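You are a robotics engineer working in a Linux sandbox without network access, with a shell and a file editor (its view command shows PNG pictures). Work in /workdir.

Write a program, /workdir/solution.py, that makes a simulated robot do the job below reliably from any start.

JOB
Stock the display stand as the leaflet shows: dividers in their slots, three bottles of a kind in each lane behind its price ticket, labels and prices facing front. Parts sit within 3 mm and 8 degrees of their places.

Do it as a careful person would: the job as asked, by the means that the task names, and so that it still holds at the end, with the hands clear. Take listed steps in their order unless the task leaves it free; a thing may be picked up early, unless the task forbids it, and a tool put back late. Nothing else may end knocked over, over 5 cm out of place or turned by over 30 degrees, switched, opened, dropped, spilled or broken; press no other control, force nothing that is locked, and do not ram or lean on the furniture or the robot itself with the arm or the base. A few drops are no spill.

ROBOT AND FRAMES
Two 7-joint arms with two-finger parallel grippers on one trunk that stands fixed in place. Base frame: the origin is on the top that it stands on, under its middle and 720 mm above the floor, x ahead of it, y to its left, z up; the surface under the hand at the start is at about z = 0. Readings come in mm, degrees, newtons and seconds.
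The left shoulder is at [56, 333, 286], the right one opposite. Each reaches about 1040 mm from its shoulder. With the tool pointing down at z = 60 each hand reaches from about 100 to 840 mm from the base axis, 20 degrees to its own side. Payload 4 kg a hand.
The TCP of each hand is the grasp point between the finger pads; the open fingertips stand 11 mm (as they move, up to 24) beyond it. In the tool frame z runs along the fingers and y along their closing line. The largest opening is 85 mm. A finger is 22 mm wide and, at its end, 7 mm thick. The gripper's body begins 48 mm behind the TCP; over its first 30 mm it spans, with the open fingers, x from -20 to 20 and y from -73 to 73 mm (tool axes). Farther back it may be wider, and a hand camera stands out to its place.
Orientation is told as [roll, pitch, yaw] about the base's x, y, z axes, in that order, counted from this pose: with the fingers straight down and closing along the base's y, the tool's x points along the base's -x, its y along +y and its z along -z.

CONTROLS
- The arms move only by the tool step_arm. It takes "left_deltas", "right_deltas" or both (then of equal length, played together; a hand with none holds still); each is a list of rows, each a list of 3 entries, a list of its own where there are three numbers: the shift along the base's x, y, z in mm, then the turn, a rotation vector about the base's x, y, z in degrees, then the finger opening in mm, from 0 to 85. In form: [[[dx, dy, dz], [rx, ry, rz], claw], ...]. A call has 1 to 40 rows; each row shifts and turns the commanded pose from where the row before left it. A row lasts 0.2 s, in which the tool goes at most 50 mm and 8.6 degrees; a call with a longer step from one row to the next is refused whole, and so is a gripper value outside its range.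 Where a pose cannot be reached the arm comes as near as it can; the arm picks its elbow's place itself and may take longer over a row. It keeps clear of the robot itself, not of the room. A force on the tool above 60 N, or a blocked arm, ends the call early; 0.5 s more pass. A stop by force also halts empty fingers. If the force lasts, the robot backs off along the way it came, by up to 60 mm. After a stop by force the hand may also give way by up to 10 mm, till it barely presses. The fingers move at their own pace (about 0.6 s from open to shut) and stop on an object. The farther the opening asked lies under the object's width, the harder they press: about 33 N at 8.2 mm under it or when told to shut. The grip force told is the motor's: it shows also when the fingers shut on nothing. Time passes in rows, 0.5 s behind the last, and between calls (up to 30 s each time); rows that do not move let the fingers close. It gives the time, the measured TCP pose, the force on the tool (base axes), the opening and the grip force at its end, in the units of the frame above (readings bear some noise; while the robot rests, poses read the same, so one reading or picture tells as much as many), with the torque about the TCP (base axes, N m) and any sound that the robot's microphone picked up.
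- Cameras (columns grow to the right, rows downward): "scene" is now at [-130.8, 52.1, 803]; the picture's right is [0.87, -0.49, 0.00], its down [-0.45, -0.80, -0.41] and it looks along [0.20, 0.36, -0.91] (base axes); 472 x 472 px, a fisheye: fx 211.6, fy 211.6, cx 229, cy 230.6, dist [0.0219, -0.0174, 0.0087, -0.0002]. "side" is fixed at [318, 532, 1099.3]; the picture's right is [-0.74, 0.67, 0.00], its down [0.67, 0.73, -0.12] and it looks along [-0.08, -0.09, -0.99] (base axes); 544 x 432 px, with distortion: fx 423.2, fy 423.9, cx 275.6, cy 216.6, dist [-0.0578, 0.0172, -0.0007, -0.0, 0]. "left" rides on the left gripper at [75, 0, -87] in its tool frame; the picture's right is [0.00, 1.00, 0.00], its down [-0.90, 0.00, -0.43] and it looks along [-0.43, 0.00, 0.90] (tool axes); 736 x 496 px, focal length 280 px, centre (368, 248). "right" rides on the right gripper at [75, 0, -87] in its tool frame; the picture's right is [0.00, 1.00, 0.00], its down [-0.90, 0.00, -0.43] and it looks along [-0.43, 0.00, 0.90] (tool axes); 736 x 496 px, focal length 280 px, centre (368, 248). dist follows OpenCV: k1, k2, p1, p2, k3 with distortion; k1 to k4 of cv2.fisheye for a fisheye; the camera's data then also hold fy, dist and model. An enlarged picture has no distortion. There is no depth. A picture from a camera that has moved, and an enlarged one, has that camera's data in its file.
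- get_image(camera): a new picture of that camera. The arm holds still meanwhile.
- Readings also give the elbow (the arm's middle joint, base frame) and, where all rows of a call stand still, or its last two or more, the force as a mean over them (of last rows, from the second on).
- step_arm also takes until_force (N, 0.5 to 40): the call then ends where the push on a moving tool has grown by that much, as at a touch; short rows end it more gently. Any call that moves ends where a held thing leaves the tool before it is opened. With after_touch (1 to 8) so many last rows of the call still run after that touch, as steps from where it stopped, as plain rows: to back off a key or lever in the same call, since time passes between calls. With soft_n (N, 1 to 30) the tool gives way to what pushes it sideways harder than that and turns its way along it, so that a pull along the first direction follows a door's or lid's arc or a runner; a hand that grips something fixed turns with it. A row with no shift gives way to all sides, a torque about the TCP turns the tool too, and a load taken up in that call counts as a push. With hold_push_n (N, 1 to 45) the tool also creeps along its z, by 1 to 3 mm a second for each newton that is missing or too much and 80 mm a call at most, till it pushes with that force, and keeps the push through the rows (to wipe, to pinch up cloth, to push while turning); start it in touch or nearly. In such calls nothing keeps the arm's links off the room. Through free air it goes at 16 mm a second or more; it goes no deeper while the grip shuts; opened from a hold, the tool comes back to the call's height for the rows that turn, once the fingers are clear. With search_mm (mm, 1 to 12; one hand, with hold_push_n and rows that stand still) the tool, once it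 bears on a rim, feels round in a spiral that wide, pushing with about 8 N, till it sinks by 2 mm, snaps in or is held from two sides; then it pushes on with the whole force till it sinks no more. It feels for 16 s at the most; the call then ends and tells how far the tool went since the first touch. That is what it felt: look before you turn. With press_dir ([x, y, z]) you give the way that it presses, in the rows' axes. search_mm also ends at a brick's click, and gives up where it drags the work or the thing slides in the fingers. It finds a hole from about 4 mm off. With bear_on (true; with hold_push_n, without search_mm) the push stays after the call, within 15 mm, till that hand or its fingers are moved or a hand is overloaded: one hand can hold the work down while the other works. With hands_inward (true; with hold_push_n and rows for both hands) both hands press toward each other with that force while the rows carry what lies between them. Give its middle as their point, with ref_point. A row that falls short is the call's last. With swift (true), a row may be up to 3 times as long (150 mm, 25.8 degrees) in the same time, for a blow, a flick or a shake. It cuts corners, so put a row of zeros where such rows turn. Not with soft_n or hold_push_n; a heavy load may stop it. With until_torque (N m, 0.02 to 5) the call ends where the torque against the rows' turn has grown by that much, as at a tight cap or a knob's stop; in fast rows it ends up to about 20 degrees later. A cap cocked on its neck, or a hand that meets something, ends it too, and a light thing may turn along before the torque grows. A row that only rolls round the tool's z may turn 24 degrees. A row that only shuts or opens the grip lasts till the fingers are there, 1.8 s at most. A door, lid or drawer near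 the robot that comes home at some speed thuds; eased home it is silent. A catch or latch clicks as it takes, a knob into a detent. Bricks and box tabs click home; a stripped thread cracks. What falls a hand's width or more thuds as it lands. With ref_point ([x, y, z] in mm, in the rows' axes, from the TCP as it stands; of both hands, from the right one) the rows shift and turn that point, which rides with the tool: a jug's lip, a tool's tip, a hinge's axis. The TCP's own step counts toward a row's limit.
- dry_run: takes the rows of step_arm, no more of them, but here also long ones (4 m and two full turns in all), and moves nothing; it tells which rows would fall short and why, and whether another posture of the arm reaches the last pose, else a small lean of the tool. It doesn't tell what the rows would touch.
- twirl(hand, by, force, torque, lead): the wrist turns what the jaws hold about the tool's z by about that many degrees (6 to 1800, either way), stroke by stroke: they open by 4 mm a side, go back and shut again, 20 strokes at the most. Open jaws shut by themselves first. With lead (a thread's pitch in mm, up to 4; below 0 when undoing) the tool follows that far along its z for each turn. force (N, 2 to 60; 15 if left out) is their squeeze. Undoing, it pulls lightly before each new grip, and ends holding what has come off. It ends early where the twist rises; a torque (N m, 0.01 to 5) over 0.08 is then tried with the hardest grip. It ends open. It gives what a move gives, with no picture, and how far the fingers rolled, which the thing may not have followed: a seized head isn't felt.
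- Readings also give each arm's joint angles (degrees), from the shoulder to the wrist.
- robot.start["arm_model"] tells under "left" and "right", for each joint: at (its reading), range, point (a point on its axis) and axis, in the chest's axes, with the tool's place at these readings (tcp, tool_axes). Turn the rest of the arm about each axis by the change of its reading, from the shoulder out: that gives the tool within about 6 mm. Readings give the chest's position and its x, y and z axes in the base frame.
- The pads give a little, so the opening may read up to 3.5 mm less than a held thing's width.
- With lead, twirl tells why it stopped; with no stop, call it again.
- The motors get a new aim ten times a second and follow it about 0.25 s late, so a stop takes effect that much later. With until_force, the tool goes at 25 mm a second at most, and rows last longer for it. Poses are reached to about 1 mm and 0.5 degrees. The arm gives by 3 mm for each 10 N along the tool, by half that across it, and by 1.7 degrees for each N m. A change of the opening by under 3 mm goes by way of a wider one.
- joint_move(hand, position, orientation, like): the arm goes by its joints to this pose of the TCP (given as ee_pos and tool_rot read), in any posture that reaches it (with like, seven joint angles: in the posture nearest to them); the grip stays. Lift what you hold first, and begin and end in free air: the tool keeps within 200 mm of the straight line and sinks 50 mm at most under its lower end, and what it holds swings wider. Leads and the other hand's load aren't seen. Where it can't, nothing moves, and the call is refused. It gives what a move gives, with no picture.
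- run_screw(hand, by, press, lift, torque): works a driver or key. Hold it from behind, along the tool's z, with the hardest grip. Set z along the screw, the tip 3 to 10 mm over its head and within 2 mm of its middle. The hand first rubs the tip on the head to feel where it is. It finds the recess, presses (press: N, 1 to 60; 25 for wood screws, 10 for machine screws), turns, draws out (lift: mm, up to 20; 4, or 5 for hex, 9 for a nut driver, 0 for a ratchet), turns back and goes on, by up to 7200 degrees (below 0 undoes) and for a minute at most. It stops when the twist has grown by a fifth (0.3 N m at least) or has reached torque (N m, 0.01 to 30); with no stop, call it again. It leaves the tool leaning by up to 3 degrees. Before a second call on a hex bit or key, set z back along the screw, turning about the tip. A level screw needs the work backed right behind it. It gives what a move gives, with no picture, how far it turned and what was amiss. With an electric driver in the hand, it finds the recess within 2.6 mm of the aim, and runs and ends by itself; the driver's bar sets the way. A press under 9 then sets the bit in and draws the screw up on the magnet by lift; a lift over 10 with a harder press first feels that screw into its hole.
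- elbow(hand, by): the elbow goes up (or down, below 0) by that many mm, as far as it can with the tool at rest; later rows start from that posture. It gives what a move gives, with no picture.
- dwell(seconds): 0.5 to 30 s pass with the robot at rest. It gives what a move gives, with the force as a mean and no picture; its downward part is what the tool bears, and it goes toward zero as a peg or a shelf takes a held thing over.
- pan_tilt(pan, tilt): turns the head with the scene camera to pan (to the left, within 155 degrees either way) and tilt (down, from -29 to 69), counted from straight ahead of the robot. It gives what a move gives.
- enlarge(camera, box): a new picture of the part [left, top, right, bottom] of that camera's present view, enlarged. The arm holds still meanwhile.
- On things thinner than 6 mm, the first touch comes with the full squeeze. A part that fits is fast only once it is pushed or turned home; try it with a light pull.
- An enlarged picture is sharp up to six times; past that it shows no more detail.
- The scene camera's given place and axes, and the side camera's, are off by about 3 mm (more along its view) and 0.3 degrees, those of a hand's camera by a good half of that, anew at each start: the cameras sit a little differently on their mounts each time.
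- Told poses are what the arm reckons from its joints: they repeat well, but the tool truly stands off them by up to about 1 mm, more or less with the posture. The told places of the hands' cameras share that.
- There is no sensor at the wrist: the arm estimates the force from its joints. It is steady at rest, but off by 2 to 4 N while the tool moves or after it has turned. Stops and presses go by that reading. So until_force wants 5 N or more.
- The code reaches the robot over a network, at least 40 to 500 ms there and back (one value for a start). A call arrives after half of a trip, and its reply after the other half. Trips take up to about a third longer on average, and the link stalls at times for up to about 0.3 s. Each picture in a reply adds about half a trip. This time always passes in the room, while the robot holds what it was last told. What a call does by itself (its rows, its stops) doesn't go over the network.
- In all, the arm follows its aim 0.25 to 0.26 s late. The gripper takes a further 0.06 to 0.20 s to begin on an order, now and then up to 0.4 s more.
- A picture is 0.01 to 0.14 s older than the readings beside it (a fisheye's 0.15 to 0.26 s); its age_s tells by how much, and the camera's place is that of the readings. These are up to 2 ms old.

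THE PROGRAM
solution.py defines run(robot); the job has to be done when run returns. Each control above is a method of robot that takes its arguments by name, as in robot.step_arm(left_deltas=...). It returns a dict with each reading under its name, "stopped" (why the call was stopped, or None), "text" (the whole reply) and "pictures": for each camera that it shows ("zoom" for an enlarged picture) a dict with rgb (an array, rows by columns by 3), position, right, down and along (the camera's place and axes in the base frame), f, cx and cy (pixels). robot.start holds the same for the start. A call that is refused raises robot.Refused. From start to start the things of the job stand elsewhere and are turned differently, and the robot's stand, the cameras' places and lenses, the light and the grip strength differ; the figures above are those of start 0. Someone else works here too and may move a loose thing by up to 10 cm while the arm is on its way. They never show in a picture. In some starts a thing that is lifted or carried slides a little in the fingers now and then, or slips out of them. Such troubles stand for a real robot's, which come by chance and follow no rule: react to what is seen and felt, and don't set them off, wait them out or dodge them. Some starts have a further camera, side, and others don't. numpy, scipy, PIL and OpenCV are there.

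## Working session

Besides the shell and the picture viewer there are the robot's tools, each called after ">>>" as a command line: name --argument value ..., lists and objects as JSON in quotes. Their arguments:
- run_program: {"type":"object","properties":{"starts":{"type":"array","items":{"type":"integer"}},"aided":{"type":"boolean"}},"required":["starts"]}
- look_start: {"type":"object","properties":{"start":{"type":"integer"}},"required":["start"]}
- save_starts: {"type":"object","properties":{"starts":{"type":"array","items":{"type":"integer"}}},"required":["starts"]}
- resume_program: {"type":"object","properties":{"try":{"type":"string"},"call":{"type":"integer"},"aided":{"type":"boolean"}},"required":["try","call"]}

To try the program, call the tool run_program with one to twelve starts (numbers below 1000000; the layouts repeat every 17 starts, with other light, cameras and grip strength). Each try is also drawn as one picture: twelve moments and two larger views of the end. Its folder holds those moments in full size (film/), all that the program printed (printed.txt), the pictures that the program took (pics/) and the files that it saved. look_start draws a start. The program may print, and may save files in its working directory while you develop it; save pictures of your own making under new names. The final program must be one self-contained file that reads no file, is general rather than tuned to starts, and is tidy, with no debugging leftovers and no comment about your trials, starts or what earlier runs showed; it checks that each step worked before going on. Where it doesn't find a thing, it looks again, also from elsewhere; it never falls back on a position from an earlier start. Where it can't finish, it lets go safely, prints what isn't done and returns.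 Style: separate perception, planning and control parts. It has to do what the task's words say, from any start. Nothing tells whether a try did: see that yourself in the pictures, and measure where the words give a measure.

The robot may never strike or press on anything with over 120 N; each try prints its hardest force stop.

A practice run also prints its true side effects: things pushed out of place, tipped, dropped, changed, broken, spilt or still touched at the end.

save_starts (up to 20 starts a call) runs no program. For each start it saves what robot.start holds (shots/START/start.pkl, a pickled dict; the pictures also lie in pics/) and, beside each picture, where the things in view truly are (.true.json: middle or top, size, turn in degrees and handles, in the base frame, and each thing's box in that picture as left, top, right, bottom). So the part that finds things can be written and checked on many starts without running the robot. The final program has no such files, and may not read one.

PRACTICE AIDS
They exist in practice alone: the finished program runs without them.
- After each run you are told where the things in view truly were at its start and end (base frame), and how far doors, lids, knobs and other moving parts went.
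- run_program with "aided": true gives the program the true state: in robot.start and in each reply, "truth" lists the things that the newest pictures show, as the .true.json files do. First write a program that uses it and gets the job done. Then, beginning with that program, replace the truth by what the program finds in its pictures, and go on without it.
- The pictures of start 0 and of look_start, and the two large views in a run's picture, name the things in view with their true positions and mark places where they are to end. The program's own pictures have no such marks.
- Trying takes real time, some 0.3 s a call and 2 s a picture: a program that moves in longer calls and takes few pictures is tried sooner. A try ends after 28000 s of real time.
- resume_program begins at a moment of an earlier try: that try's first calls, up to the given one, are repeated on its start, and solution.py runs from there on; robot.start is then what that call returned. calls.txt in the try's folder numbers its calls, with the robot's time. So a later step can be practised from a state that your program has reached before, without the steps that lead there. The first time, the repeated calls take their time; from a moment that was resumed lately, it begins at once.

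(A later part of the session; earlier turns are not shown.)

```bash
cd /workdir && cat src/20_view.py src/22_label.py
```

```text
# ======================================================================================
# Perception: finding the things in pictures and measuring their poses
# ======================================================================================

@dataclass
class Calibration:
    """A hand camera's offset on its mount, in tool axes, and the colour that it gives to white."""
    mount: np.ndarray
    white: np.ndarray


def tones(shares):
    """Lightness, redness and blueness of colours given as shares of white."""
    return np.log(np.maximum(shares, 0) + 0.04) @ np.float32([[1 / 3, 1, 0], [1 / 3, -1, -1], [1 / 3, 0, 1]])


def likeness(seen, paint):
    """How well tones match a paint, from 0 to 1. Strong and dark colours vary more than pale ones."""
    best = 0
    for tone in tones(np.float32(paint)):
        hue_range = 0.05 + 0.25 * np.hypot(*tone[1:]) + 0.02 * tone[0] ** 2
        miss = (seen - tone) / np.float32([0.22 - 0.1 * tone[0], hue_range, hue_range])
        best = np.maximum(best, np.exp(-0.5 * dot(miss, miss)))
    return best


def shaded(paint):
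    """A paint as it may also look in shade and, if it is dark, in deep shade or in the light off wood."""
    lights = [1, 0.6] + ([0.3, (1.15, 1, 0.8)] if np.max(paint) < 0.5 else [])
    return np.vstack([np.multiply(paint, light) for light in lights])


class View:
    """A picture from a hand camera, with the camera's pose and the hand that stands in its way."""

    def __init__(self, picture, tool, opening, calibration):
        self.rgb = picture["rgb"].astype(np.float32)
        self.size = np.array(self.rgb.shape[1::-1])
        self.focal, self.centre = picture["f"], np.array([picture["cx"], picture["cy"]]) - 0.5
        self.told = shift(*picture["position"])
        self.told[:3, :3] = np.column_stack([picture["right"], picture["down"], picture["along"]])
        self.tool, self.opening = tool, opening
        self.hand = [solid.at(tool) for solid in gripper_solids(opening)]
        self.calibrate(calibration)

    def calibrate(self, calibration):
        self.pose = self.tool @ calibration.mount @ inverse(self.tool) @ self.told
        self.eye, self.white = self.pose[:3, 3], np.float32(calibration.white)

    def carried(self, motion):
        """The same picture, as if the whole hand had stood elsewhere by a small motion."""
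        view = copy.copy(self)
        view.pose, view.eye = motion @ self.pose, moved(motion, self.eye)
        view.hand = [solid.at(motion) for solid in self.hand]
        return view

    def project(self, points):
        local = (points - self.eye) @ self.pose[:3, :3]
        return self.centre + self.focal * local[..., :2] / np.maximum(local[..., 2:], 1.0)

    def colours_at(self, pixels):
        flat = pixels.reshape(-1, pixels.shape[-2], 2).astype(np.float32)
        colours = cv2.remap(self.rgb, flat, None, cv2.INTER_CUBIC, borderMode=cv2.BORDER_REPLICATE)
        return colours.reshape(*pixels.shape[:-1], 3)

    def colours(self, points):
        return self.colours_at(self.project(points))

    def tones(self, points=None):
        """The tones at some points, or those of the whole picture."""
        return tones((cv2.GaussianBlur(self.rgb, (3, 3), 0.7) if points is None else self.colours(points)) / self.white)

    def look_up(self, chart, points):
        """What a chart of the picture's size holds at each point; 0 outside of it."""
        pixels = self.project(points.reshape(-1, 3)).astype(np.float32)
        values = [cv2.remap(chart, pixels[None, first:first + 30000], None, cv2.INTER_NEAREST)[0]
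                  for first in range(0, len(pixels), 30000)]
        return np.concatenate(values).reshape(points.shape[:-1] + chart.shape[2:])

    def covered(self, solids, border=2):
        """A chart of the pixels on which some solids are seen."""
        chart = np.zeros(self.rgb.shape[:2], np.uint8)
        for solid in solids:
            points = solid.outline_points[(solid.outline_points - self.eye) @ self.pose[:3, 2] > 8]
            if len(points):
                cv2.fillConvexPoly(chart, cv2.convexHull(self.project(points).astype(np.int32)), 1)
        return cv2.dilate(chart, np.ones((2 * border + 1,) * 2)) > 0

    def shows(self, points, others=(), border=3):
        pixels = self.project(points)
        shown = ((pixels > border) & (pixels < self.size - 1 - border)).all(-1)
        shown[shown] = ~hidden([*self.hand, *others], self.eye, points[shown], 1.5)
        return shown


class EdgeMatch:
    """The edges of a shape at a supposed pose, and the contrast across each of them in one picture."""

    STEP = 0.5

    def __init__(self, view, shape, pose, others, window, most=1500):
        edges = shape.edges(moved(inverse(pose), view.eye))
        edges = edges[view.shows(moved(pose, edges[:, :3]), others)]
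        edges = edges[np.linspace(0, len(edges) - 1, min(len(edges), most)).astype(int)]
        self.view, self.points, self.count = view, edges[:, :3], len(edges)
        self.scale = view.focal / np.linalg.norm(moved(pose, self.points) - view.eye, axis=1)
        self.pixels = view.project(moved(pose, self.points))
        tangents = view.project(moved(pose, self.points + 0.1 * edges[:, 3:])) - self.pixels
        self.lengths = np.minimum(np.linalg.norm(tangents, axis=1) / (0.1 * self.scale), 1)
        self.normals = unit(tangents) @ [[0, 1], [-1, 0]]
        self.steps = int(max(window * self.scale.max(initial=0), 2) / self.STEP) + 2
        self.contrast = np.zeros((self.count, 2 * self.steps + 1))
        if self.count:
            offsets = np.arange(-self.steps - 1, self.steps + 2) * self.STEP
            lines = self.pixels[:, None] + offsets[:, None] * self.normals[:, None]
            colours = np.mean([view.colours_at(lines + k * unit(tangents)[:, None]) for k in range(-2, 3)], axis=0)
            self.contrast = np.linalg.norm(colours[:, 2:] - colours[:, :-2], axis=-1)

    def offsets(self, pose):
        """How many pixels each edge moves across itself when the shape takes another pose."""
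        return dot(self.view.project(moved(pose, self.points)) - self.pixels, self.normals)

    def appeal(self, blur):
        """How much like an edge the picture is at each step across each edge, widened by blur mm."""
        excess = np.maximum(self.contrast - 2, 0)
        appeal = self.lengths[:, None] * excess / (excess + 15)
        width = blur * self.scale.mean() / self.STEP
        appeal = ndimage.maximum_filter1d(appeal, 2 * int(width / 2) + 1, axis=1)
        return ndimage.gaussian_filter1d(appeal, width / 2 + 0.01, axis=1)

    def nearest(self, window):
        """The offset of the likeliest picture edge within window mm of each edge, and its weight."""
        before, here, after = self.contrast[:, :-2], self.contrast[:, 1:-1], self.contrast[:, 2:]
        offsets = np.arange(1 - self.steps, self.steps) * self.STEP
        nearness = np.maximum(1 - (offsets / np.maximum(window * self.scale, 1.6)[:, None]) ** 2, 0)
        merit = ((here >= before) & (here > after)) * np.sqrt(here) * nearness
        best = np.arange(self.count), merit.argmax(1)
        peak = 0.5 * (after - before)[best] / np.maximum((2 * here - before - after)[best], 1e-6)
        weights = (merit[best] > 0) * np.clip((here[best] - 3) / 8, 0, 1) * self.lengths
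        return offsets[best[1]] + np.clip(peak, -1, 1) * self.STEP, weights


class EdgeFit:
    """Fits the numbers that place a shape, so that its edges lie on those of some pictures.

    place(numbers) gives the shape's pose for each view; spread is how far each number may be from 0.
    """

    def __init__(self, shape, views, place, spread, others=()):
        self.shape, self.views, self.place, self.others = shape, views, place, others
        self.spread = np.array(spread, float)
        self.numbers = np.zeros(len(spread))
        self.support, self.count = 0.0, 0

    def _match(self, window, most=1500):
        """The matches, and how many pixels their edges move for each unit of each number."""
        matches = [EdgeMatch(view, self.shape, pose, self.others, window, most)
                   for view, pose in zip(self.views, self.place(self.numbers))]
        nudged = [self.place(self.numbers + nudge) for nudge in 0.001 * np.eye(len(self.numbers))]
        rates = [np.array([match.offsets(poses[i]) for poses in nudged]).T / 0.001 for i, match in enumerate(matches)]
        return matches, rates

    def search(self, window, tries=1500):
        """Tries many numbers at once, and narrows in on those that put the most edges on contrast."""
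        matches = [pair for pair in zip(*self._match(window, 400)) if pair[0].count]
        if not matches:
            return self
        random = np.random.default_rng(0)
        millimetres = np.vstack([rates / match.scale[:, None] for match, rates in matches])
        stiffness = millimetres.T @ millimetres / len(millimetres)
        trials = random.normal(size=(tries, len(self.spread))) * self.spread
        for blur in np.geomspace(window / 8, 0.12, 7):
            scores = -0.002 * (((self.numbers + trials) / self.spread) ** 2).sum(1) * len(millimetres)
            for match, rates in matches:
                steps = np.clip(np.rint(trials @ rates.T / match.STEP).astype(int) + match.steps, 0, 2 * match.steps)
                scores += match.appeal(blur)[np.arange(match.count), steps].sum(1)
            best = trials[np.argsort(-scores)[:30]]
            scatter = np.linalg.inv(stiffness / (0.7 * blur) ** 2 + np.diag(4 / self.spread**2))
            trials = np.vstack([best, best.repeat(20, 0) + random.multivariate_normal(0 * self.spread, scatter, 600)])
        self.numbers = self.numbers + best[0]
        return self

    def refine(self, windows=(1.0, 0.6, 0.5)):
        """Least squares on the nearest edges. Afterwards support is the share of edges that were met."""
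        for window in windows:
            matches, rates = self._match(window)
            rates = np.vstack(rates)
            misses, weights = np.hstack([match.nearest(window) for match in matches])
            slack = np.maximum(0.35 * window * np.hstack([match.scale for match in matches]), 0.6)
            step = np.zeros(len(self.numbers))
            for _ in range(4):
                trust = 0.5 * weights / (1 + ((misses - rates @ step) / slack) ** 2) ** 2
                certainty = rates.T @ (rates * trust[:, None]) + np.diag(self.spread**-2)
                step = np.linalg.solve(certainty, rates.T @ (trust * misses) - self.numbers / self.spread**2)
            self.numbers = self.numbers + step
        self.count = sum(match.lengths.sum() for match in matches)
        self.support = weights[abs(misses - rates @ step) < 1.5 * slack].sum() / max(self.count, 10)
        self.doubt = np.sqrt(np.diag(np.linalg.inv(certainty)))
        return self

    @property
    def pose(self):
        return self.place(self.numbers)[0]


def nudge(numbers):
    return shift(*numbers[:3]) @ turn(numbers[3:])


def fit_pose(shape, views, guess, spread, window, others=()):
    """Fits a pose near a guess; spread holds three shifts and three turns in the thing's own axes."""
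    def place(numbers):
        return [guess @ nudge(numbers)] * len(views)
    return EdgeFit(shape, views, place, spread, others).search(window).refine()


def find_mount(views, stand):
    """The camera's offset on its mount, from views of the stand with the hand turned differently.

    Returns the offset in tool axes and the disagreement, in mm, that is left between the views.
    """
    seen = [fit_pose(STAND, [view], stand, (3.5, 3.5, 3.5, 0.25, 0.25, 0.6), 12).pose for view in views]
    seen = [fit_pose(STAND, [view], pose, (1, 1, 1, 0.2, 0.2, 0.2), 4).pose for view, pose in zip(views, seen)]
    in_camera = [view.told @ inverse(view.pose) @ pose for view, pose in zip(views, seen)]
    marks = np.array([(x, y, 30) for x in (-116, 116) for y in (-100, 100)])
    spread = np.array([2.5, 2.5, 4, 0.2, 0.2, 0.2, 10, 10, 0.2, 0.1, 0.1, 5])

    def mount(numbers):
        return shift(*CAMERA) @ nudge(numbers[:6]) @ shift(*-CAMERA)

    def errors(numbers):
        expected = moved(stand @ nudge(numbers[6:]), marks)
        return np.ravel([moved(view.tool @ mount(numbers) @ inverse(view.tool) @ pose, marks) - expected
                         for view, pose in zip(views, in_camera)])

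    numbers = optimize.least_squares(lambda n: np.r_[errors(n) / 0.3, n / spread], np.zeros(12)).x
    return mount(numbers), abs(errors(numbers)).max()


CLEAR = 6.0


def label_print(product, angles, heights):
    """The label's print, unrolled, with a row for each height and a column for each angle."""
    def share(values, start, stop):
        return np.clip(np.minimum(values - start, stop - values) / (values[1] - values[0]) + 0.5, 0, 1)

    picture = np.zeros((len(heights), len(angles)))
    for left, right, low, high, lightness in product.print:
        picture += np.outer(share(heights, low, high), share(angles, left, right)) * (lightness - picture)
    return picture


def read_label(bottle, views, others=(), within=180):
    """How far the label is turned from the front of the bottle's pose, and how clear that is (CLEAR is enough)."""
    angles = np.arange(-180.0, 180, 2)
    heights = np.arange(bottle.shape.label[0] + 4, bottle.shape.label[1] - 4, 1.5)
    around, up = np.meshgrid(np.radians(angles), heights)
    outward = np.stack([np.sin(around), -np.cos(around), 0 * up], -1)
    points = moved(bottle.pose, bottle.shape.radius * outward + up[..., None] * Z)
    printed, evidence = label_print(bottle.product, angles, heights), np.zeros(len(angles))
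    for view in views:
        sight = moved(inverse(bottle.pose), view.eye) - moved(inverse(bottle.pose), points)
        seen = dot(outward, unit(sight * [1, 1, 0])) > 0.35
        seen[seen] = view.shows(points[seen], others)
        if seen.sum() < 300:
            continue
        scale = view.focal / np.linalg.norm(sight[seen], axis=1).mean()
        facing = dot(outward, unit(sight))[seen]
        blurred = ndimage.gaussian_filter(printed, (0.55 / (scale * facing.mean()), 0.9 / scale + 0.5), mode=("nearest", "wrap"))
        rows, columns = np.nonzero(seen)
        turned = blurred[rows[:, None], (columns[:, None] - (angles // 2).astype(int)) % len(angles)]
        lightness = np.log(ndimage.gaussian_filter(view.colours(points) @ [0.45, 0.4, 0.15], 0.6)[seen].clip(0) + 25)
        shading = np.column_stack([wave(k * around[seen]) for k in (1, 2) for wave in (np.sin, np.cos)]
                                  + [(up[seen] / 50) ** k for k in range(3)])
        basis = np.linalg.qr(shading * facing[:, None])[0]
        signals = np.column_stack([lightness, turned]) * facing[:, None]
        signals = unit((signals - basis @ (basis.T @ signals)).T)
        likeness = np.clip(signals[1:] @ signals[0], 0, 0.97)
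        evidence -= np.sqrt(min(facing.sum() * scale**2, 1500)) * np.log(1 - likeness**2)
    best = np.argmax(evidence * (abs(angles) <= within))
    before, here, after = evidence[[best - 1, best, (best + 1) % len(angles)]]
    rival = evidence[abs(wrapped(angles - angles[best])) > 20].max()
    angle = angles[best] + np.clip((after - before) / max(2 * here - before - after, 1e-9), -1, 1)
    return angle, here - rival
```

```bash
cd /workdir && cat src/24_spot.py src/26_scene.py | head -330
```

```text
WORK_AREA = ((20, 660), (-800, 900))


class Face:
    """A flat patch of paint by which a thing is spotted, in the xy plane of a pose.

    Its form is a "rectangle", a "disc", or a "band", of which only the two sides along x count.
    """

    def __init__(self, paint, pose, size, form="rectangle"):
        self.paint, self.pose, self.half = paint, pose, np.array([*size, 0]) / 2
        angles = np.linspace(0, 2 * np.pi, 12, endpoint=False)
        ring, sides = np.column_stack([np.cos(angles), np.sin(angles), 0 * angles]), grid(np.linspace(-0.9, 0.9, 6), (-1, 1), [0])
        rim, self.outward = {"rectangle": (np.clip(1.5 * ring, -1, 1), np.rint(0.9 * ring)),
                             "disc": (ring, ring), "band": (sides, sides * Y)}[form]
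        self.rim = self.half * rim

    def probes(self, margin):
        """Points just inside the rim, and their partners just outside."""
        inner = self.rim - min(margin, self.half[1]) * self.outward
        return moved(self.pose, np.vstack([inner, self.rim + margin * self.outward]))


class Spotter:
    """Finds poses at which a thing's faces show their paint, and end, where they should in all views."""

    def __init__(self, views, known=()):
        self.views = views
        self.tones = [view.tones() for view in views]
        self.open = [~view.covered(view.hand, 6) & ~view.covered(known, 1) for view in views]
        self.random = np.random.default_rng(0)

    def spot(self, faces, postures, freedom, area=WORK_AREA):
        """The best poses and their scores from 0 to 1, best first.

        postures are poses of the thing above the origin; freedom scales its shifts and turns in base axes.
        """
        charts = [[np.dstack([(1 + likeness(seen, face.paint)) * free, seen]) for seen, free in zip(self.tones, self.open)]
                  for face in faces]
        poses = np.vstack([self._seeds(faces[0], charts[0], posture, area, 30000 // len(postures)) for posture in postures])
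        poses, scores = self._thinned(poses, self._scores(faces, charts, poses, 6))
        size = faces[0].half.max()
        for step in np.geomspace(0.25 * size, 1, 8 * np.count_nonzero(freedom)):
            trials = self._varied(poses, faces[0], step * np.multiply(freedom, [1, 1, 1] + 3 * [50 / size]))
            scores = self._scores(faces, charts, trials.reshape(-1, 4, 4), min(2 + step, 8)).reshape(len(poses), -1)
            poses, scores = self._thinned(trials[np.arange(len(poses)), scores.argmax(1)], scores.max(1))
        return list(zip(poses, scores))

    @staticmethod
    def _thinned(poses, scores):
        """The best poses in order, but only a few in each small square of the table."""
        kept, counts = [], collections.Counter()
        for index in np.argsort(-scores):
            square = poses[index, 0, 3] // 12, poses[index, 1, 3] // 12
            counts[square] += 1
            if counts[square] <= 3 and len(kept) < 400:
                kept.append(index)
        return poses[kept], scores[kept]

    def _seeds(self, face, charts, posture, area, count):
        """Poses, turned at random, that put the face's middle where many views show its paint."""
        middle = (posture @ face.pose)[:3, 3]
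        points = grid(np.arange(*area[0], 5), np.arange(*area[1], 5), [middle[2]])
        values = np.array([view.look_up(chart, points)[:, 0] for view, chart in zip(self.views, charts)])
        votes = (np.maximum(values - 1, 0).sum(0) / ((values > 0).sum(0) + 1.5)) ** 4 + 1e-12
        poses = np.tile(np.eye(4), (count, 1, 1))
        poses[:, :3, :3] = Rotation.from_rotvec(np.outer(self.random.uniform(0, 2 * np.pi, count), Z)).as_matrix()
        poses[:, :3, 3] = self.random.choice(points, count, p=votes / votes.sum())
        return poses @ shift(*-middle) @ posture

    def _varied(self, poses, face, spread, count=5):
        """For each pose, itself and some others that are shifted and turned about the face's middle."""
        changes = self.random.normal(size=(len(poses), count, 6)) * self.random.random((len(poses), count, 6)) * spread
        changes[:, 0] = 0
        turns = Rotation.from_rotvec(changes[..., 3:].reshape(-1, 3), degrees=True).as_matrix()
        trials = (poses @ face.pose)[:, None].repeat(count, 1)
        trials[..., :3, :3] = turns.reshape(-1, count, 3, 3) @ trials[..., :3, :3]
        trials[..., :3, 3] += changes[..., :3]
        return trials @ inverse(face.pose)

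    def _scores(self, faces, charts, poses, margin):
        scores = []
        for face, face_charts in zip(faces, charts):
            points = moved_by_each(poses, face.probes(margin))
            placed, merit, weight = poses @ face.pose, 0, 3
            for view, chart in zip(self.views, face_charts):
                inner, outer = np.split(view.look_up(chart, points), 2, axis=1)
                seen = (inner[..., 0] > 0) & (outer[..., 0] > 0)
                contrast = (inner - outer) ** 2 @ np.float32([0, 15, 60, 60])
                facing = abs(dot(placed[:, :3, 2], unit(view.eye - placed[:, :3, 3])))
                merit = merit + facing * (seen * (inner[..., 0] - 1) * (contrast + 0.1) / (contrast + 1)).sum(1)
                weight = weight + facing * seen.sum(1)
            scores.append(merit / weight)
        return np.prod(scores, axis=0) ** (1 / len(faces))


ON_LEVEL, ANY_WAY = (1, 1, 0, 0, 0, 1), (1, 1, 1, 1, 1, 1)


def find_white(views):
    """The colour that a camera gives to white: that of the brightest pale surfaces in its views."""
    colours = np.vstack([view.rgb[::4, ::4].reshape(-1, 3) for view in views])
    return np.median(colours[colours.min(1) >= np.percentile(colours.min(1), 98)], axis=0)


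def best_views(views, points, others=(), most=5):
    """The views that show the most of some points from the nearest."""
    def worth(view):
        return view.shows(points, others).mean() * view.focal / np.linalg.norm(view.eye - points.mean(0))
    return sorted(views, key=worth, reverse=True)[:most]


def tones_of(views, points, normal, others=(), facing=0.15):
    """The tones of points on a flat surface, from all the views that face it."""
    seen = [np.zeros((0, 3))]
    for view in views:
        shown = view.shows(points + 2 * normal, others) & (dot(unit(view.eye - points), normal) > facing)
        if shown.any():
            seen.append(view.tones(points[shown]))
    return np.vstack(seen)


def find_stand(views, last=None, stocked=()):
    """The stand's pose, or None. It is also sought where it was last; stocked are its parts, in its frame."""
    def fitted(pose):
        parts = [solid for part in stocked for solid in part.at(pose @ part.pose).solids]
        fits = [fit_pose(STAND, [view], pose, (3.5, 3.5, 3, 0.2, 0.2, 1), 12, parts)
                for view in best_views(views, moved(pose, STAND.core), most=4)]
        x, y, *_, yaw = np.median([fit.numbers for fit in fits], axis=0)
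        return np.median([fit.support for fit in fits]), upright(*moved(pose, (x, y, 0))[:2], 0, heading(pose[:3, 0]) + yaw)

    looks = [[Face(WHITE, upright(0, 0, STAND_FLOOR, 90), (170, 232), "band"),
              Face(WHITE, shift(z=48) @ turn(X * 14), (232, 209), "band")]]
    if stocked:
        wall = Face(shaded(WHITE), shift(0, 100, 44) @ turn(X * 90), (232, 60))
        looks.append([part_face(part, part.pose) for part in [*stocked[-4:][::-1], stocked[0]]] + [wall])
    spotter = Spotter(views)
    spotted = [spotter.spot(faces, [np.eye(4)], ON_LEVEL)[0][0] for faces in looks]
    guesses = [pose @ turn(Z * yaw) for pose in spotted for yaw in (0, 180)] + ([] if last is None else [last])
    support, pose = max((fitted(fitted(pose)[1]) for pose in guesses), key=lambda pair: pair[0])
    return pose if support > 0.65 else None


def read_lanes(views, stand):
    """The lanes' products from left to right, by the colours of the headers on the back wall, or None."""
    headers = [tones_of(views, moved(stand, grid(x + np.arange(-26, 27, 2), [98.7], range(52, 69, 2))), -stand[:3, 1])
               for x in LANES]
    if min(map(len, headers)) < 100:
        return None
    hues = np.array([header[:, 1:].mean(0) for header in headers])

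    def agreement(products):
        return dot(unit(hues - hues.mean(0)), unit(tones(np.array([p.ticket_paint[-1] for p in products]))[:, 1:])).min()

    best = max(itertools.permutations(PRODUCTS), key=agreement)
    return best if agreement(best) > 0.3 else None


def face_points(plate, side, xs, zs):
    return moved(plate.pose, grid(xs, [side * plate.shape.thickness / 2], zs))


def read_ticket(ticket, views, others=()):
    """The ticket's pose with the price at its front and, if that is in sight, the name at its top."""
    yellow = 0.0
    for side in (-1, 1):
        seen = tones_of(views, face_points(ticket, side, range(-22, 23, 4), range(15, 28, 3)), side * ticket.pose[:3, 1], others)
        yellow += side * (likeness(seen, YELLOW) - likeness(seen, ticket.product.ticket_paint)).sum()
    ticket = ticket.at(ticket.flipped(Z)) if yellow > 0 else ticket
    foot, head = [tones_of(views, face_points(ticket, -1, range(-8, 9), zs), -ticket.pose[:3, 1], others)
                  for zs in (range(3, 8), range(35, 40))]
    if ticket.tilt > 20 and min(len(foot), len(head)) > 40 and foot[:, 0].mean() > head[:, 0].mean() + 0.1:
        return ticket.flipped(Y)
    return ticket.pose


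def paint_share(part, views, others=()):
    """How well a part's cap or faces show their paint, from 0 to 1; 1 if they are out of sight."""
    if part.is_bottle:
        seen = tones_of(views, moved(part.pose, grid((-11, 0, 11), (-11, 0, 11), [part.shape.height])), part.pose[:3, 2], others)
    else:
        xs = np.linspace(-0.4, 0.4, 9) * part.shape.length
        seen = np.vstack([tones_of(views, face_points(part, side, xs, (14, 22, 30)), side * part.pose[:3, 1], others, 0.3)
                          for side in (-1, 1)])
    return likeness(seen, shaded(part_face(part).paint)).mean() if len(seen) > 4 else 1.0


def freedom(part, within):
    """How far a part may be off in its own axes: one that stands keeps its height and stays upright."""
    rise, tilt = (0.4, 0.1) if part.stands else (within / 3, 3.0)
    return within / 3, within / 3, rise, tilt, tilt, 0.001 if part.is_bottle else max(tilt, within / 5)


def fit_part(part, views, others, within, spread=None):
    middle = shift(z=part.shape.height / 2)

    def place(numbers):
        return [part.pose @ middle @ nudge(numbers) @ inverse(middle)] * len(views)

    return EdgeFit(part.shape, views, place, spread or freedom(part, within), others).search(within).refine()


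def measure(part, views, others, within, spread=None):
    """Brings a part's pose up to date; False if it isn't there."""
    fit = fit_part(part, views, others, within, spread)
    found = fit.support > 0.45 and paint_share(part.at(fit.pose), views, others) > 0.2
    part.pose = fit.pose if found else part.pose
    return found


def find_seat(plate, place, views, others):
    """Gives a plate the pose of its place, or a raised one if it has not gone home; False if it isn't there."""
    plate.pose, half = place.pose, plate.shape.length / 2
    fit = fit_part(plate, views, others, 12, (1.5, 0.2, 4, 1.0, 180 / half, 0.15))
    home = fit_part(plate, views, others, 2, (0.5, 0.3, 0.1, 1.5, 0.05, 0.15))
    rise = moved(inverse(place.pose) @ fit.pose, grid((-half, half), [0], [0]))[:, 2].max()
    if rise > 6 and fit.support > max(home.support + 0.06, 0.5) and fit.count > 100:
        plate.pose = fit.pose
    return paint_share(plate, views, others) > 0.15


def find_front(bottle, views, others):
    """Turns a standing bottle's pose to where its label is, unless that is known better already."""
    angle, clarity = read_label(bottle, views, others)
    if clarity > min(bottle.clarity, CLEAR if abs(angle) < 20 else 2.5 * CLEAR):
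        bottle.pose, bottle.clarity = bottle.pose @ turn(Z * angle), max(clarity, bottle.clarity * (abs(angle) < 20))


def fit_in_hand(part, view, spread, window):
    """Fits a held part's pose; spread holds shifts along the tool's axes, and turns about the pads."""
    pads = view.tool @ shift(z=fingertip(view.opening) - 8)

    def place(numbers):
        return [pads @ nudge(numbers) @ inverse(pads) @ part.pose]

    return EdgeFit(part.shape, [view], place, spread).search(window, 4000).refine()


def see_held_bottle(bottle, view, others):
    """A held bottle's pose, as its own hand's camera shows it. Its label is seen at a slant, so slight turns count less."""
    fit = fit_in_hand(bottle, view, (1, 1, 5, 0.1, 0.1, 0.01), 16)
    bottle = bottle.at(fit.pose) if fit.support > 0.5 else bottle
    angle, clarity = read_label(bottle, [view], others, 24)
    return bottle.pose @ turn(Z * (clarity > CLEAR) * angle**3 / (angle**2 + 25))


def see_held_plate(plate, view):
    """A held plate's pose, as its own hand's camera shows it edge-on."""
    fit = fit_in_hand(plate, view, (0.01, 0.3, 0.01, 0.7, 0.01, 0.7), 3)
    plate = plate.at(fit.pose) if fit.support > 0.5 else plate
    return plate.pose @ shift(*find_slide(plate, view))


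def find_slide(plate, view):
    """How a plate that is seen edge-on is shifted in its own plane: its rim is even from corner to corner."""
    shape, side = plate.shape, np.sign(view.tool[:3, 0] @ plate.pose[:3, 0])
    eye = moved(inverse(plate.pose), view.eye) * [1, 0, 1]
    corners = grid([side * shape.length / 2], [0], [shape.height, 0]) - eye

    def bearings(rays):
        return np.maximum.accumulate(np.arctan2(side * rays[..., 0], -rays[..., 2]), axis=-1)

    steps = np.arange(bearings(corners)[0] - 0.1, bearings(corners)[1] + 0.1, 0.001)
    distances = np.interp(steps, bearings(corners), np.linalg.norm(corners, axis=1))
    rim = eye + distances[:, None] * np.column_stack([side * np.sin(steps), 0 * steps, -np.cos(steps)])
    seen = view.tones(moved(plate.pose, rim[:, None] + np.outer(np.linspace(-0.3, 0.3, 9), shape.thickness * Y))).mean(1)
    sharp, smooth = [np.linalg.norm(ndimage.gaussian_filter1d(seen, blur, axis=0, order=1), axis=1) for blur in (2, 10)]
    change = view.shows(moved(plate.pose, rim)) * np.maximum(sharp - smooth - 0.004, 0)
    edge = change / (change + 0.02)
    slides = grid(np.arange(-8, 8, 0.2), [0], np.arange(-8, 3, 0.5))
    marks = bearings(corners + slides[:, None])
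    on_rim = (steps < marks[:, 1:] - 0.015) & (abs(steps - marks[:, :1]) > 0.015)
    at_corners = np.interp(marks, steps, ndimage.maximum_filter1d(edge, 3)).sum(1)
    merit = at_corners - (edge * on_rim).max(1) - slides**2 @ [0.04, 0, 0.012]
    return np.minimum(slides[merit.argmax()], (8, 0, 0)) * (merit.max() > 0.3)


class Clutter:
    """Where the table is bare, and the space that unknown things, such as the leaflet, may take up.

    Space is free if some view looks through it at the table or at a known thing.
    """

    CELL = 15.0

    def __init__(self, views, known, stand):
        self.axes = [np.arange(0, 850, self.CELL), np.arange(*WORK_AREA[1], self.CELL), np.arange(0, 300, self.CELL)]
        points, size = grid(*self.axes), [len(axis) for axis in self.axes]
        around = moved(stand, grid(range(-200, 201, 10), range(-200, 201, 10), [0]))
        around = around[np.min([solid.distance(around) for solid in known], axis=0) > 15]
        table = np.median(tones_of(views, around, Z), axis=0)
        bare = free = shown = 0
        for view in views:
            open_ = ~view.covered(view.hand, 6)
            on_table = ndimage.binary_erosion((abs(view.tones() - table) < (0.55, 0.065, 0.075)).all(-1), iterations=3)
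            bare = bare + view.look_up(np.float32(on_table & open_), points)
            free = free + view.look_up(np.float32((on_table | view.covered(known, 4)) & open_), points)
            shown = shown + view.look_up(np.float32(open_), points)
        beyond_robot = (points[:, 0] > 280) & (points[:, 2] < points[:, 0] - 280)
        taken = ndimage.binary_opening(((free == 0) & (shown >= 3) & beyond_robot).reshape(size), np.ones((2, 2, 2)))
        self._room = (ndimage.distance_transform_edt(~taken) - ndimage.distance_transform_edt(taken) - 0.5) * self.CELL
        self._bare = ndimage.distance_transform_edt(bare.reshape(size)[..., 0] >= 2) * self.CELL

    def room(self, points):
        """The distance from each point to unknown things; below 0 within them."""
        cells = (points - [axis[0] for axis in self.axes]) / self.CELL
        above = np.maximum(points[..., 2] - self.axes[2][-1], 0)
        return ndimage.map_coordinates(self._room, np.moveaxis(cells, -1, 0), order=1, mode="nearest") + 3 * above

    def bare_spots(self, radius):
        return grid(*self.axes[:2], [0])[self._bare.ravel() > radius]


class Scene:
    """The stand, its places, and the parts that are known to be somewhere and are not in a hand."""

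    def __init__(self, stand, products):
        self.stand, self.places = stand, leaflet_places(products)
        self.parts, self.holders, self.clutter = [], [], None

    def on_stand(self, place):
        return place.at(self.stand @ place.pose)

    def over_stand(self, point, margin=0.0):
        return (abs(moved(inverse(self.stand), point)[..., :2]) < np.add((116, 101.5), margin)).all(-1)

    def part_solids(self, without=None):
        return [solid for part in self.parts if part is not without for solid in part.solids]

    def solids(self, without=None):
```

```bash
cd /workdir && cat src/24_spot.py src/26_scene.py | tail -n +331; cat src/30_kinematics.py
```

```text
        return STAND.at(self.stand) + self.holders + self.part_solids(without)

    def missing(self, kind):
        return sum(place.is_like(kind) for place in self.places) - sum(part.is_like(kind) for part in self.parts)

    def occupant(self, place):
        """The part that stands in a place, well or badly, or None."""
        misses = [(part.miss(self.on_stand(place))[0], part) for part in self.parts if part.is_like(place) and part.tilt < 20]
        return next((part for miss, part in misses if miss < 20), None)

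    def is_filled(self, place, slack):
        """Whether the place's part is within slack mm of it, and within as many degrees as go with that."""
        part = self.occupant(place)
        return part is not None and bool(np.all(np.array(part.miss(self.on_stand(place))) <= (slack, slack * 8 / 3)))

    def loose(self):
        """The parts that are not in a place."""
        placed = [self.occupant(place) for place in self.places]
        return [part for part in self.parts if part not in placed]

    def strays(self):
        return [part for part in self.loose() if self.over_stand(moved(part.pose, part.shape.skin)).any()]

    def is_blocked(self, place, part):
        way_in = [place.at(shift(z=height) @ self.stand @ place.pose) for height in (0, 40)]
        return any(stray.overlaps(way) or way.overlaps(stray) for stray in self.strays() if stray is not part for way in way_in)

    def candidates(self, place):
        """The parts of which one is to be moved next in order to fill a place."""
        loose = [part for part in self.loose() if part.is_like(place)]
        return ([part for part in self.strays() if part.is_bottle or part in loose]
                or [part for part in [self.occupant(place)] if part] or [part for part in loose if not part.stands] or loose)

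    def move_stand(self, stand):
        for part in self.parts:
            if self.over_stand(part.middle):
                part.pose = stand @ inverse(self.stand) @ part.pose
        self.stand = stand

    def measure_stand(self, view, held=()):
        """Brings the stand's pose up to date from a close view; False if it isn't where it was."""
        fit = self._fit_stand(view, held)
        if fit.count > 50 and fit.support > (0.6 if fit.count > 120 else 0.8):
            self.move_stand(fit.pose)
        return fit.count <= 120 or fit.support > 0.6

    def _fit_stand(self, view, held=()):
        level = upright(*self.stand[:2, 3], 0, heading(self.stand[:3, 0]))
        return fit_pose(STAND, [view], level, (2, 2, 0.6, 0.08, 0.08, 0.5), 7, [*self.part_solids(), *held])

    def inspect(self, views):
        """Measures the parts in the stand against the stand itself; False if something isn't there."""
        fits = [fit for fit in map(self._fit_stand, views) if fit.support > 0.55]
        if len(fits) < 2:
            return False
        views, count = [fit.views[0].carried(self.stand @ inverse(fit.pose)) for fit in fits], len(self.parts)
        for place, part in [(place, self.occupant(place)) for place in self.places if self.occupant(place)]:
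            others = self.solids(part)
            if not (measure(part, views, others, 10) if part.is_bottle else find_seat(part, self.on_stand(place), views, others)):
                self.parts.remove(part)
        return len(self.parts) == count

    def foremost_bottles(self):
        """The bottle at the front of each lane."""
        return list({place.product: self.occupant(place) for place in self.places
                     if place.is_bottle and self.occupant(place)}.values())

    def inspect_label(self, bottle, view):
        """Reads the label of a bottle in the stand from a close view."""
        others = self.solids(bottle)
        fit = fit_part(bottle, [view], others, 4)
        if fit.support > 0.45:
            find_front(bottle, [view.carried(bottle.pose @ inverse(fit.pose))], others)

    def survey(self, views):
        """Finds anew all the parts but those that are in their places."""
        self.parts = [part for part in map(self.occupant, self.places) if part]
        placed = len(self.parts)
        self._find_standing_bottles(views)
        self._find_racked_plates(views)
        for kind in {place.name: place for place in self.places}.values():
            if self.missing(kind):
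                self._find_fallen(kind, views)
        for part in self.parts[placed:]:
            self._find_front(part, views)
        self.clutter = Clutter(views, self.solids(), self.stand)

    def _admit(self, part, views):
        """Takes in a supposed part if there is room for it and its edges are seen."""
        if self.missing(part) and not any(part.overlaps(other) or other.overlaps(part) for other in self.parts):
            others = self.solids()
            if measure(part, best_views(views, moved(part.pose, part.shape.core), others), others, 8):
                self.parts.append(part)

    def _admit_best(self, found, views, least):
        """Tries distinct (score, part) pairs, best first."""
        tried = []
        for score, part in sorted(found, key=lambda pair: -pair[0]):
            if score > least and len(tried) < 30 and not any(p.is_like(part) and p.miss(part)[0] < 6 for p in tried):
                tried.append(part)
                self._admit(part.at(part.pose), views)

    def _find_standing_bottles(self, views):
        spotter, found = Spotter(views, self.part_solids()), []
        for product, floor in itertools.product(PRODUCTS, (0, STAND_FLOOR)):
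            kind = Part(product.bottle, product, np.eye(4))
            found += [(score, kind.at(pose)) for pose, score in spotter.spot([part_face(kind)], [shift(z=floor)], (1, 1, 0, 0, 0, 0))
                      if self.over_stand(pose[:3, 3]) == (floor > 0) and self.missing(kind)]
        self._admit_best(found, views, 0.4)

    def _find_racked_plates(self, views):
        spotter, known = Spotter(views, self.part_solids()), list(self.parts)
        for kind in {place.name: place for place in self.places if not place.is_bottle and self.missing(place)}.values():
            band = (Face(WOOD, shift(z=8), (70, 36), "band") if kind.product
                    else Face(SLATE, shift(z=DIVIDER.height), (DIVIDER.length, DIVIDER.thickness), "band"))
            found = spotter.spot([part_face(kind), band], [shift(z=HOLDER_FLOOR)], ON_LEVEL)
            self._admit_best([(score, kind.at(pose)) for pose, score in found if not self.over_stand(pose[:3, 3])],
                             views, 0.15 if kind.product else 0.27)
        if not self.holders:
            self.holders = [solid for part in self.parts if part not in known for solid in holder_of(part)]

    def _find_fallen(self, kind, views):
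        shape, lying = kind.shape, turn(X * 90) @ shift(z=-kind.shape.height / 2)
        if kind.is_bottle:
            faces = [Face(paint, shift(z=np.mean(ends)) @ turn(X * 90), (2 * radius, np.ptp(ends)))
                     for paint, radius, ends in ((kind.product.label_paint, shape.radius, shape.label),
                                                 (kind.product.cap_paint, shape.cap_radius, shape.cap))]
            postures = [shift(z=shape.radius + floor) @ lying for floor in (0, STAND_FLOOR, 45)]
        else:
            faces = [part_face(kind)]
            postures = [shift(z=height) @ turn(X * roll) @ lying for height, roll in ((2, 0), (16, 0), (20, 50), (35, 40), (55, 0))]
        found = Spotter(views, self.part_solids() + [MAST]).spot(faces, postures, ANY_WAY)
        self._admit_best([(score, kind.at(pose)) for pose, score in found if score > 0.2 and self._rests(kind.at(pose))], views, 0.2)

    def _rests(self, part):
        """Whether a part could lie as it is supposed to: on the table or on a known thing."""
        points = moved(part.pose, part.shape.skin)
        return (points[:, 2].min() > -12 and MAST.distance(part.middle) > 30
                and min(solid.distance(points).min() for solid in [TABLE, *self.solids()]) < 12)

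    def _find_front(self, part, views):
        """Turns a part's pose so that its top is up and its front is where the print says."""
        others = self.solids(part)
        views = best_views(views, moved(part.pose, part.shape.core), others, 10)
        if not part.is_bottle and part.tilt > 90:
            part.pose = part.flipped(X)
        if part.shape is TICKET:
            part.pose = read_ticket(part, views, others)
        if part.is_bottle and part.tilt < 20:
            find_front(part, views, others)
            part.clarity = min(part.clarity, CLEAR / 2)


def part_face(part, pose=np.eye(4)):
    """The top of a bottle's cap, or the face of a plate."""
    shape = part.shape
    if part.is_bottle:
        return Face(part.product.cap_paint, pose @ shift(z=shape.height), 2 * [2 * shape.cap_radius], "disc")
    paint = part.product.ticket_paint + YELLOW if part.product else SLATE
    return Face(paint, pose @ shift(z=shape.height / 2) @ turn(X * 90), (shape.length, shape.height))


def holder_of(plate):
    """The piece of the rack or of the ticket strip in which a plate stands."""
    if plate.product:
        return [block((-44, 44), (-18, 18), (-HOLDER_FLOOR, 8)).at(plate.pose)]
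    return [block(xs, (-18, 18), (-HOLDER_FLOOR, top)).at(plate.pose)
            for xs, top in (((-58, -42), 15), ((-42, 42), 0), ((42, 58), 15))]


# ======================================================================================
# Planning: reach, clearance and the choice of grasps and views
# ======================================================================================

class Reach:
    """What one arm can reach with its elbow up, and paths that swing round its base."""

    UPPER_ARM, FOREARM, HAND = 420.8, 314.3, 309.5

    def __init__(self, shoulder):
        self.shoulder = np.asarray(shoulder, float)

    def _wrist(self, poses):
        return poses[..., :3, 3] - self.HAND * poses[..., :3, 2] - self.shoulder

    def bearing(self, pose):
        return heading(self._wrist(pose))

    def spin(self, poses):
        """The tool's turn about its own axis, counted from the middle of the last joint's range."""
        elbow_axis = unit(np.cross(Z, self._wrist(poses)))
        return angle_about(poses[..., :3, 2], -elbow_axis, poses[..., :3, 1])

    def margin(self, poses):
        """Degrees left to the nearest joint limit or singular posture; below 0 is out of reach."""
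        wrist, tool = self._wrist(poses), poses[..., :3, 2]
        span = np.linalg.norm(wrist, axis=-1)
        upper, fore = self.UPPER_ARM, self.FOREARM
        elbow_bend = np.degrees(np.arccos(np.clip((span**2 - upper**2 - fore**2) / (2 * upper * fore), -1, 1)))
        dip = np.arccos(np.clip((span**2 + fore**2 - upper**2) / (2 * span * fore), -1, 1))[..., None]
        elbow_axis = unit(np.cross(Z, wrist))
        forearm = unit(wrist) * np.cos(dip) + np.cross(elbow_axis, unit(wrist)) * np.sin(dip)
        wrist_axis = unit(np.cross(forearm, tool))
        wrist_bend = angle_between(forearm, tool)
        forearm_roll = angle_about(forearm, elbow_axis, wrist_axis)
        spin = self.spin(poses)
        last_joint = spin - angle_about(tool, elbow_axis, wrist_axis)
        radius = np.linalg.norm(wrist[..., :2], axis=-1)
        return np.min([elbow_bend - 20, 141 - elbow_bend, wrist_bend - 18, 112 - wrist_bend,
                       75 - abs(forearm_roll), 160 - abs(spin), 160 - abs(last_joint), (radius - 170) / 4], axis=0)

    def _coordinates(self, pose):
        wrist = self._wrist(pose)
        lean = turn(-Z * heading(wrist))[:3, :3] @ pose[:3, 2]
        return np.array([heading(wrist), np.hypot(*wrist[:2]), pose[2, 3], self.spin(pose), *lean])

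    def _pose(self, coordinates):
        bearing, radius, height, spin = coordinates[:4]
        tool = unit(coordinates[4:])
        across = unit(-Y + tool * tool[1])
        pose = shift(radius + self.HAND * tool[0], self.HAND * tool[1], height)
        pose[:3, :3] = np.column_stack([np.cross(across, tool), across, tool])
        return upright(*self.shoulder[:2], 0, bearing) @ pose @ turn(Z * spin)

    def swing(self, start, goal, last_joint=None):
        """Poses from start to goal that cut across where they can, but go round the arm's base
        and keep the last joint in its range."""
        first, last = self._coordinates(start), self._coordinates(goal)
        if last_joint is not None:
            first[3] = last_joint + wrapped(first[3] - last_joint)
        shares = np.linspace(0, 1, 2 + int(np.linalg.norm((last - first) * [0.8, 0.1, 0.1, 0.2, 12, 12, 12])))
        path = first + np.outer(shares, last - first)
        sweep = np.radians(np.clip(abs(last[0] - first[0]), 1, 170))
        chord = np.sin(sweep) / (np.sin(sweep * (1 - shares)) / first[1] + np.sin(sweep * shares) / last[1])
        path[:, 1] = np.maximum(chord, np.minimum(path[:, 1], 300))
        return np.array([self._pose(coordinates) for coordinates in path])

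    def station(self, bearing, radius, height, spin):
        """A pose with the tool pointing down, given by its bearing and distance from the arm's base."""
        return self._pose(np.array([bearing, radius, height, spin, 0, 0, -1.0]))


class Lens:
    """What a hand camera shows of points that are given in its tool's frame."""

    def __init__(self, view):
        self.from_tool = inverse(view.told) @ view.tool
        self.focal, self.centre, self.size = view.focal, view.centre, view.size

    def pixels(self, points):
        local = moved(self.from_tool, points)
        return self.centre + self.focal * local[:, :2] / np.maximum(local[:, 2:], 1.0)

    def shows(self, points):
        pixels = self.pixels(points)
        return ((pixels > 8) & (pixels < self.size - 8)).all(1) & ~hidden(gripper_solids(WIDE_OPEN), CAMERA, points, 3)

    def box(self, points, border=45):
        """The part of the picture to enlarge so as to show the points."""
        pixels = np.clip(self.pixels(points), 0, self.size)
        size = np.clip(np.ptp(pixels, axis=0) + 2 * border, self.size / 4, self.size)
        size = self.size * (size / self.size).max()
        corner = np.clip((pixels.min(0) + pixels.max(0) - size) / 2, 0, self.size - size)
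        return [int(value) for value in (*corner, *(corner + size))]
```

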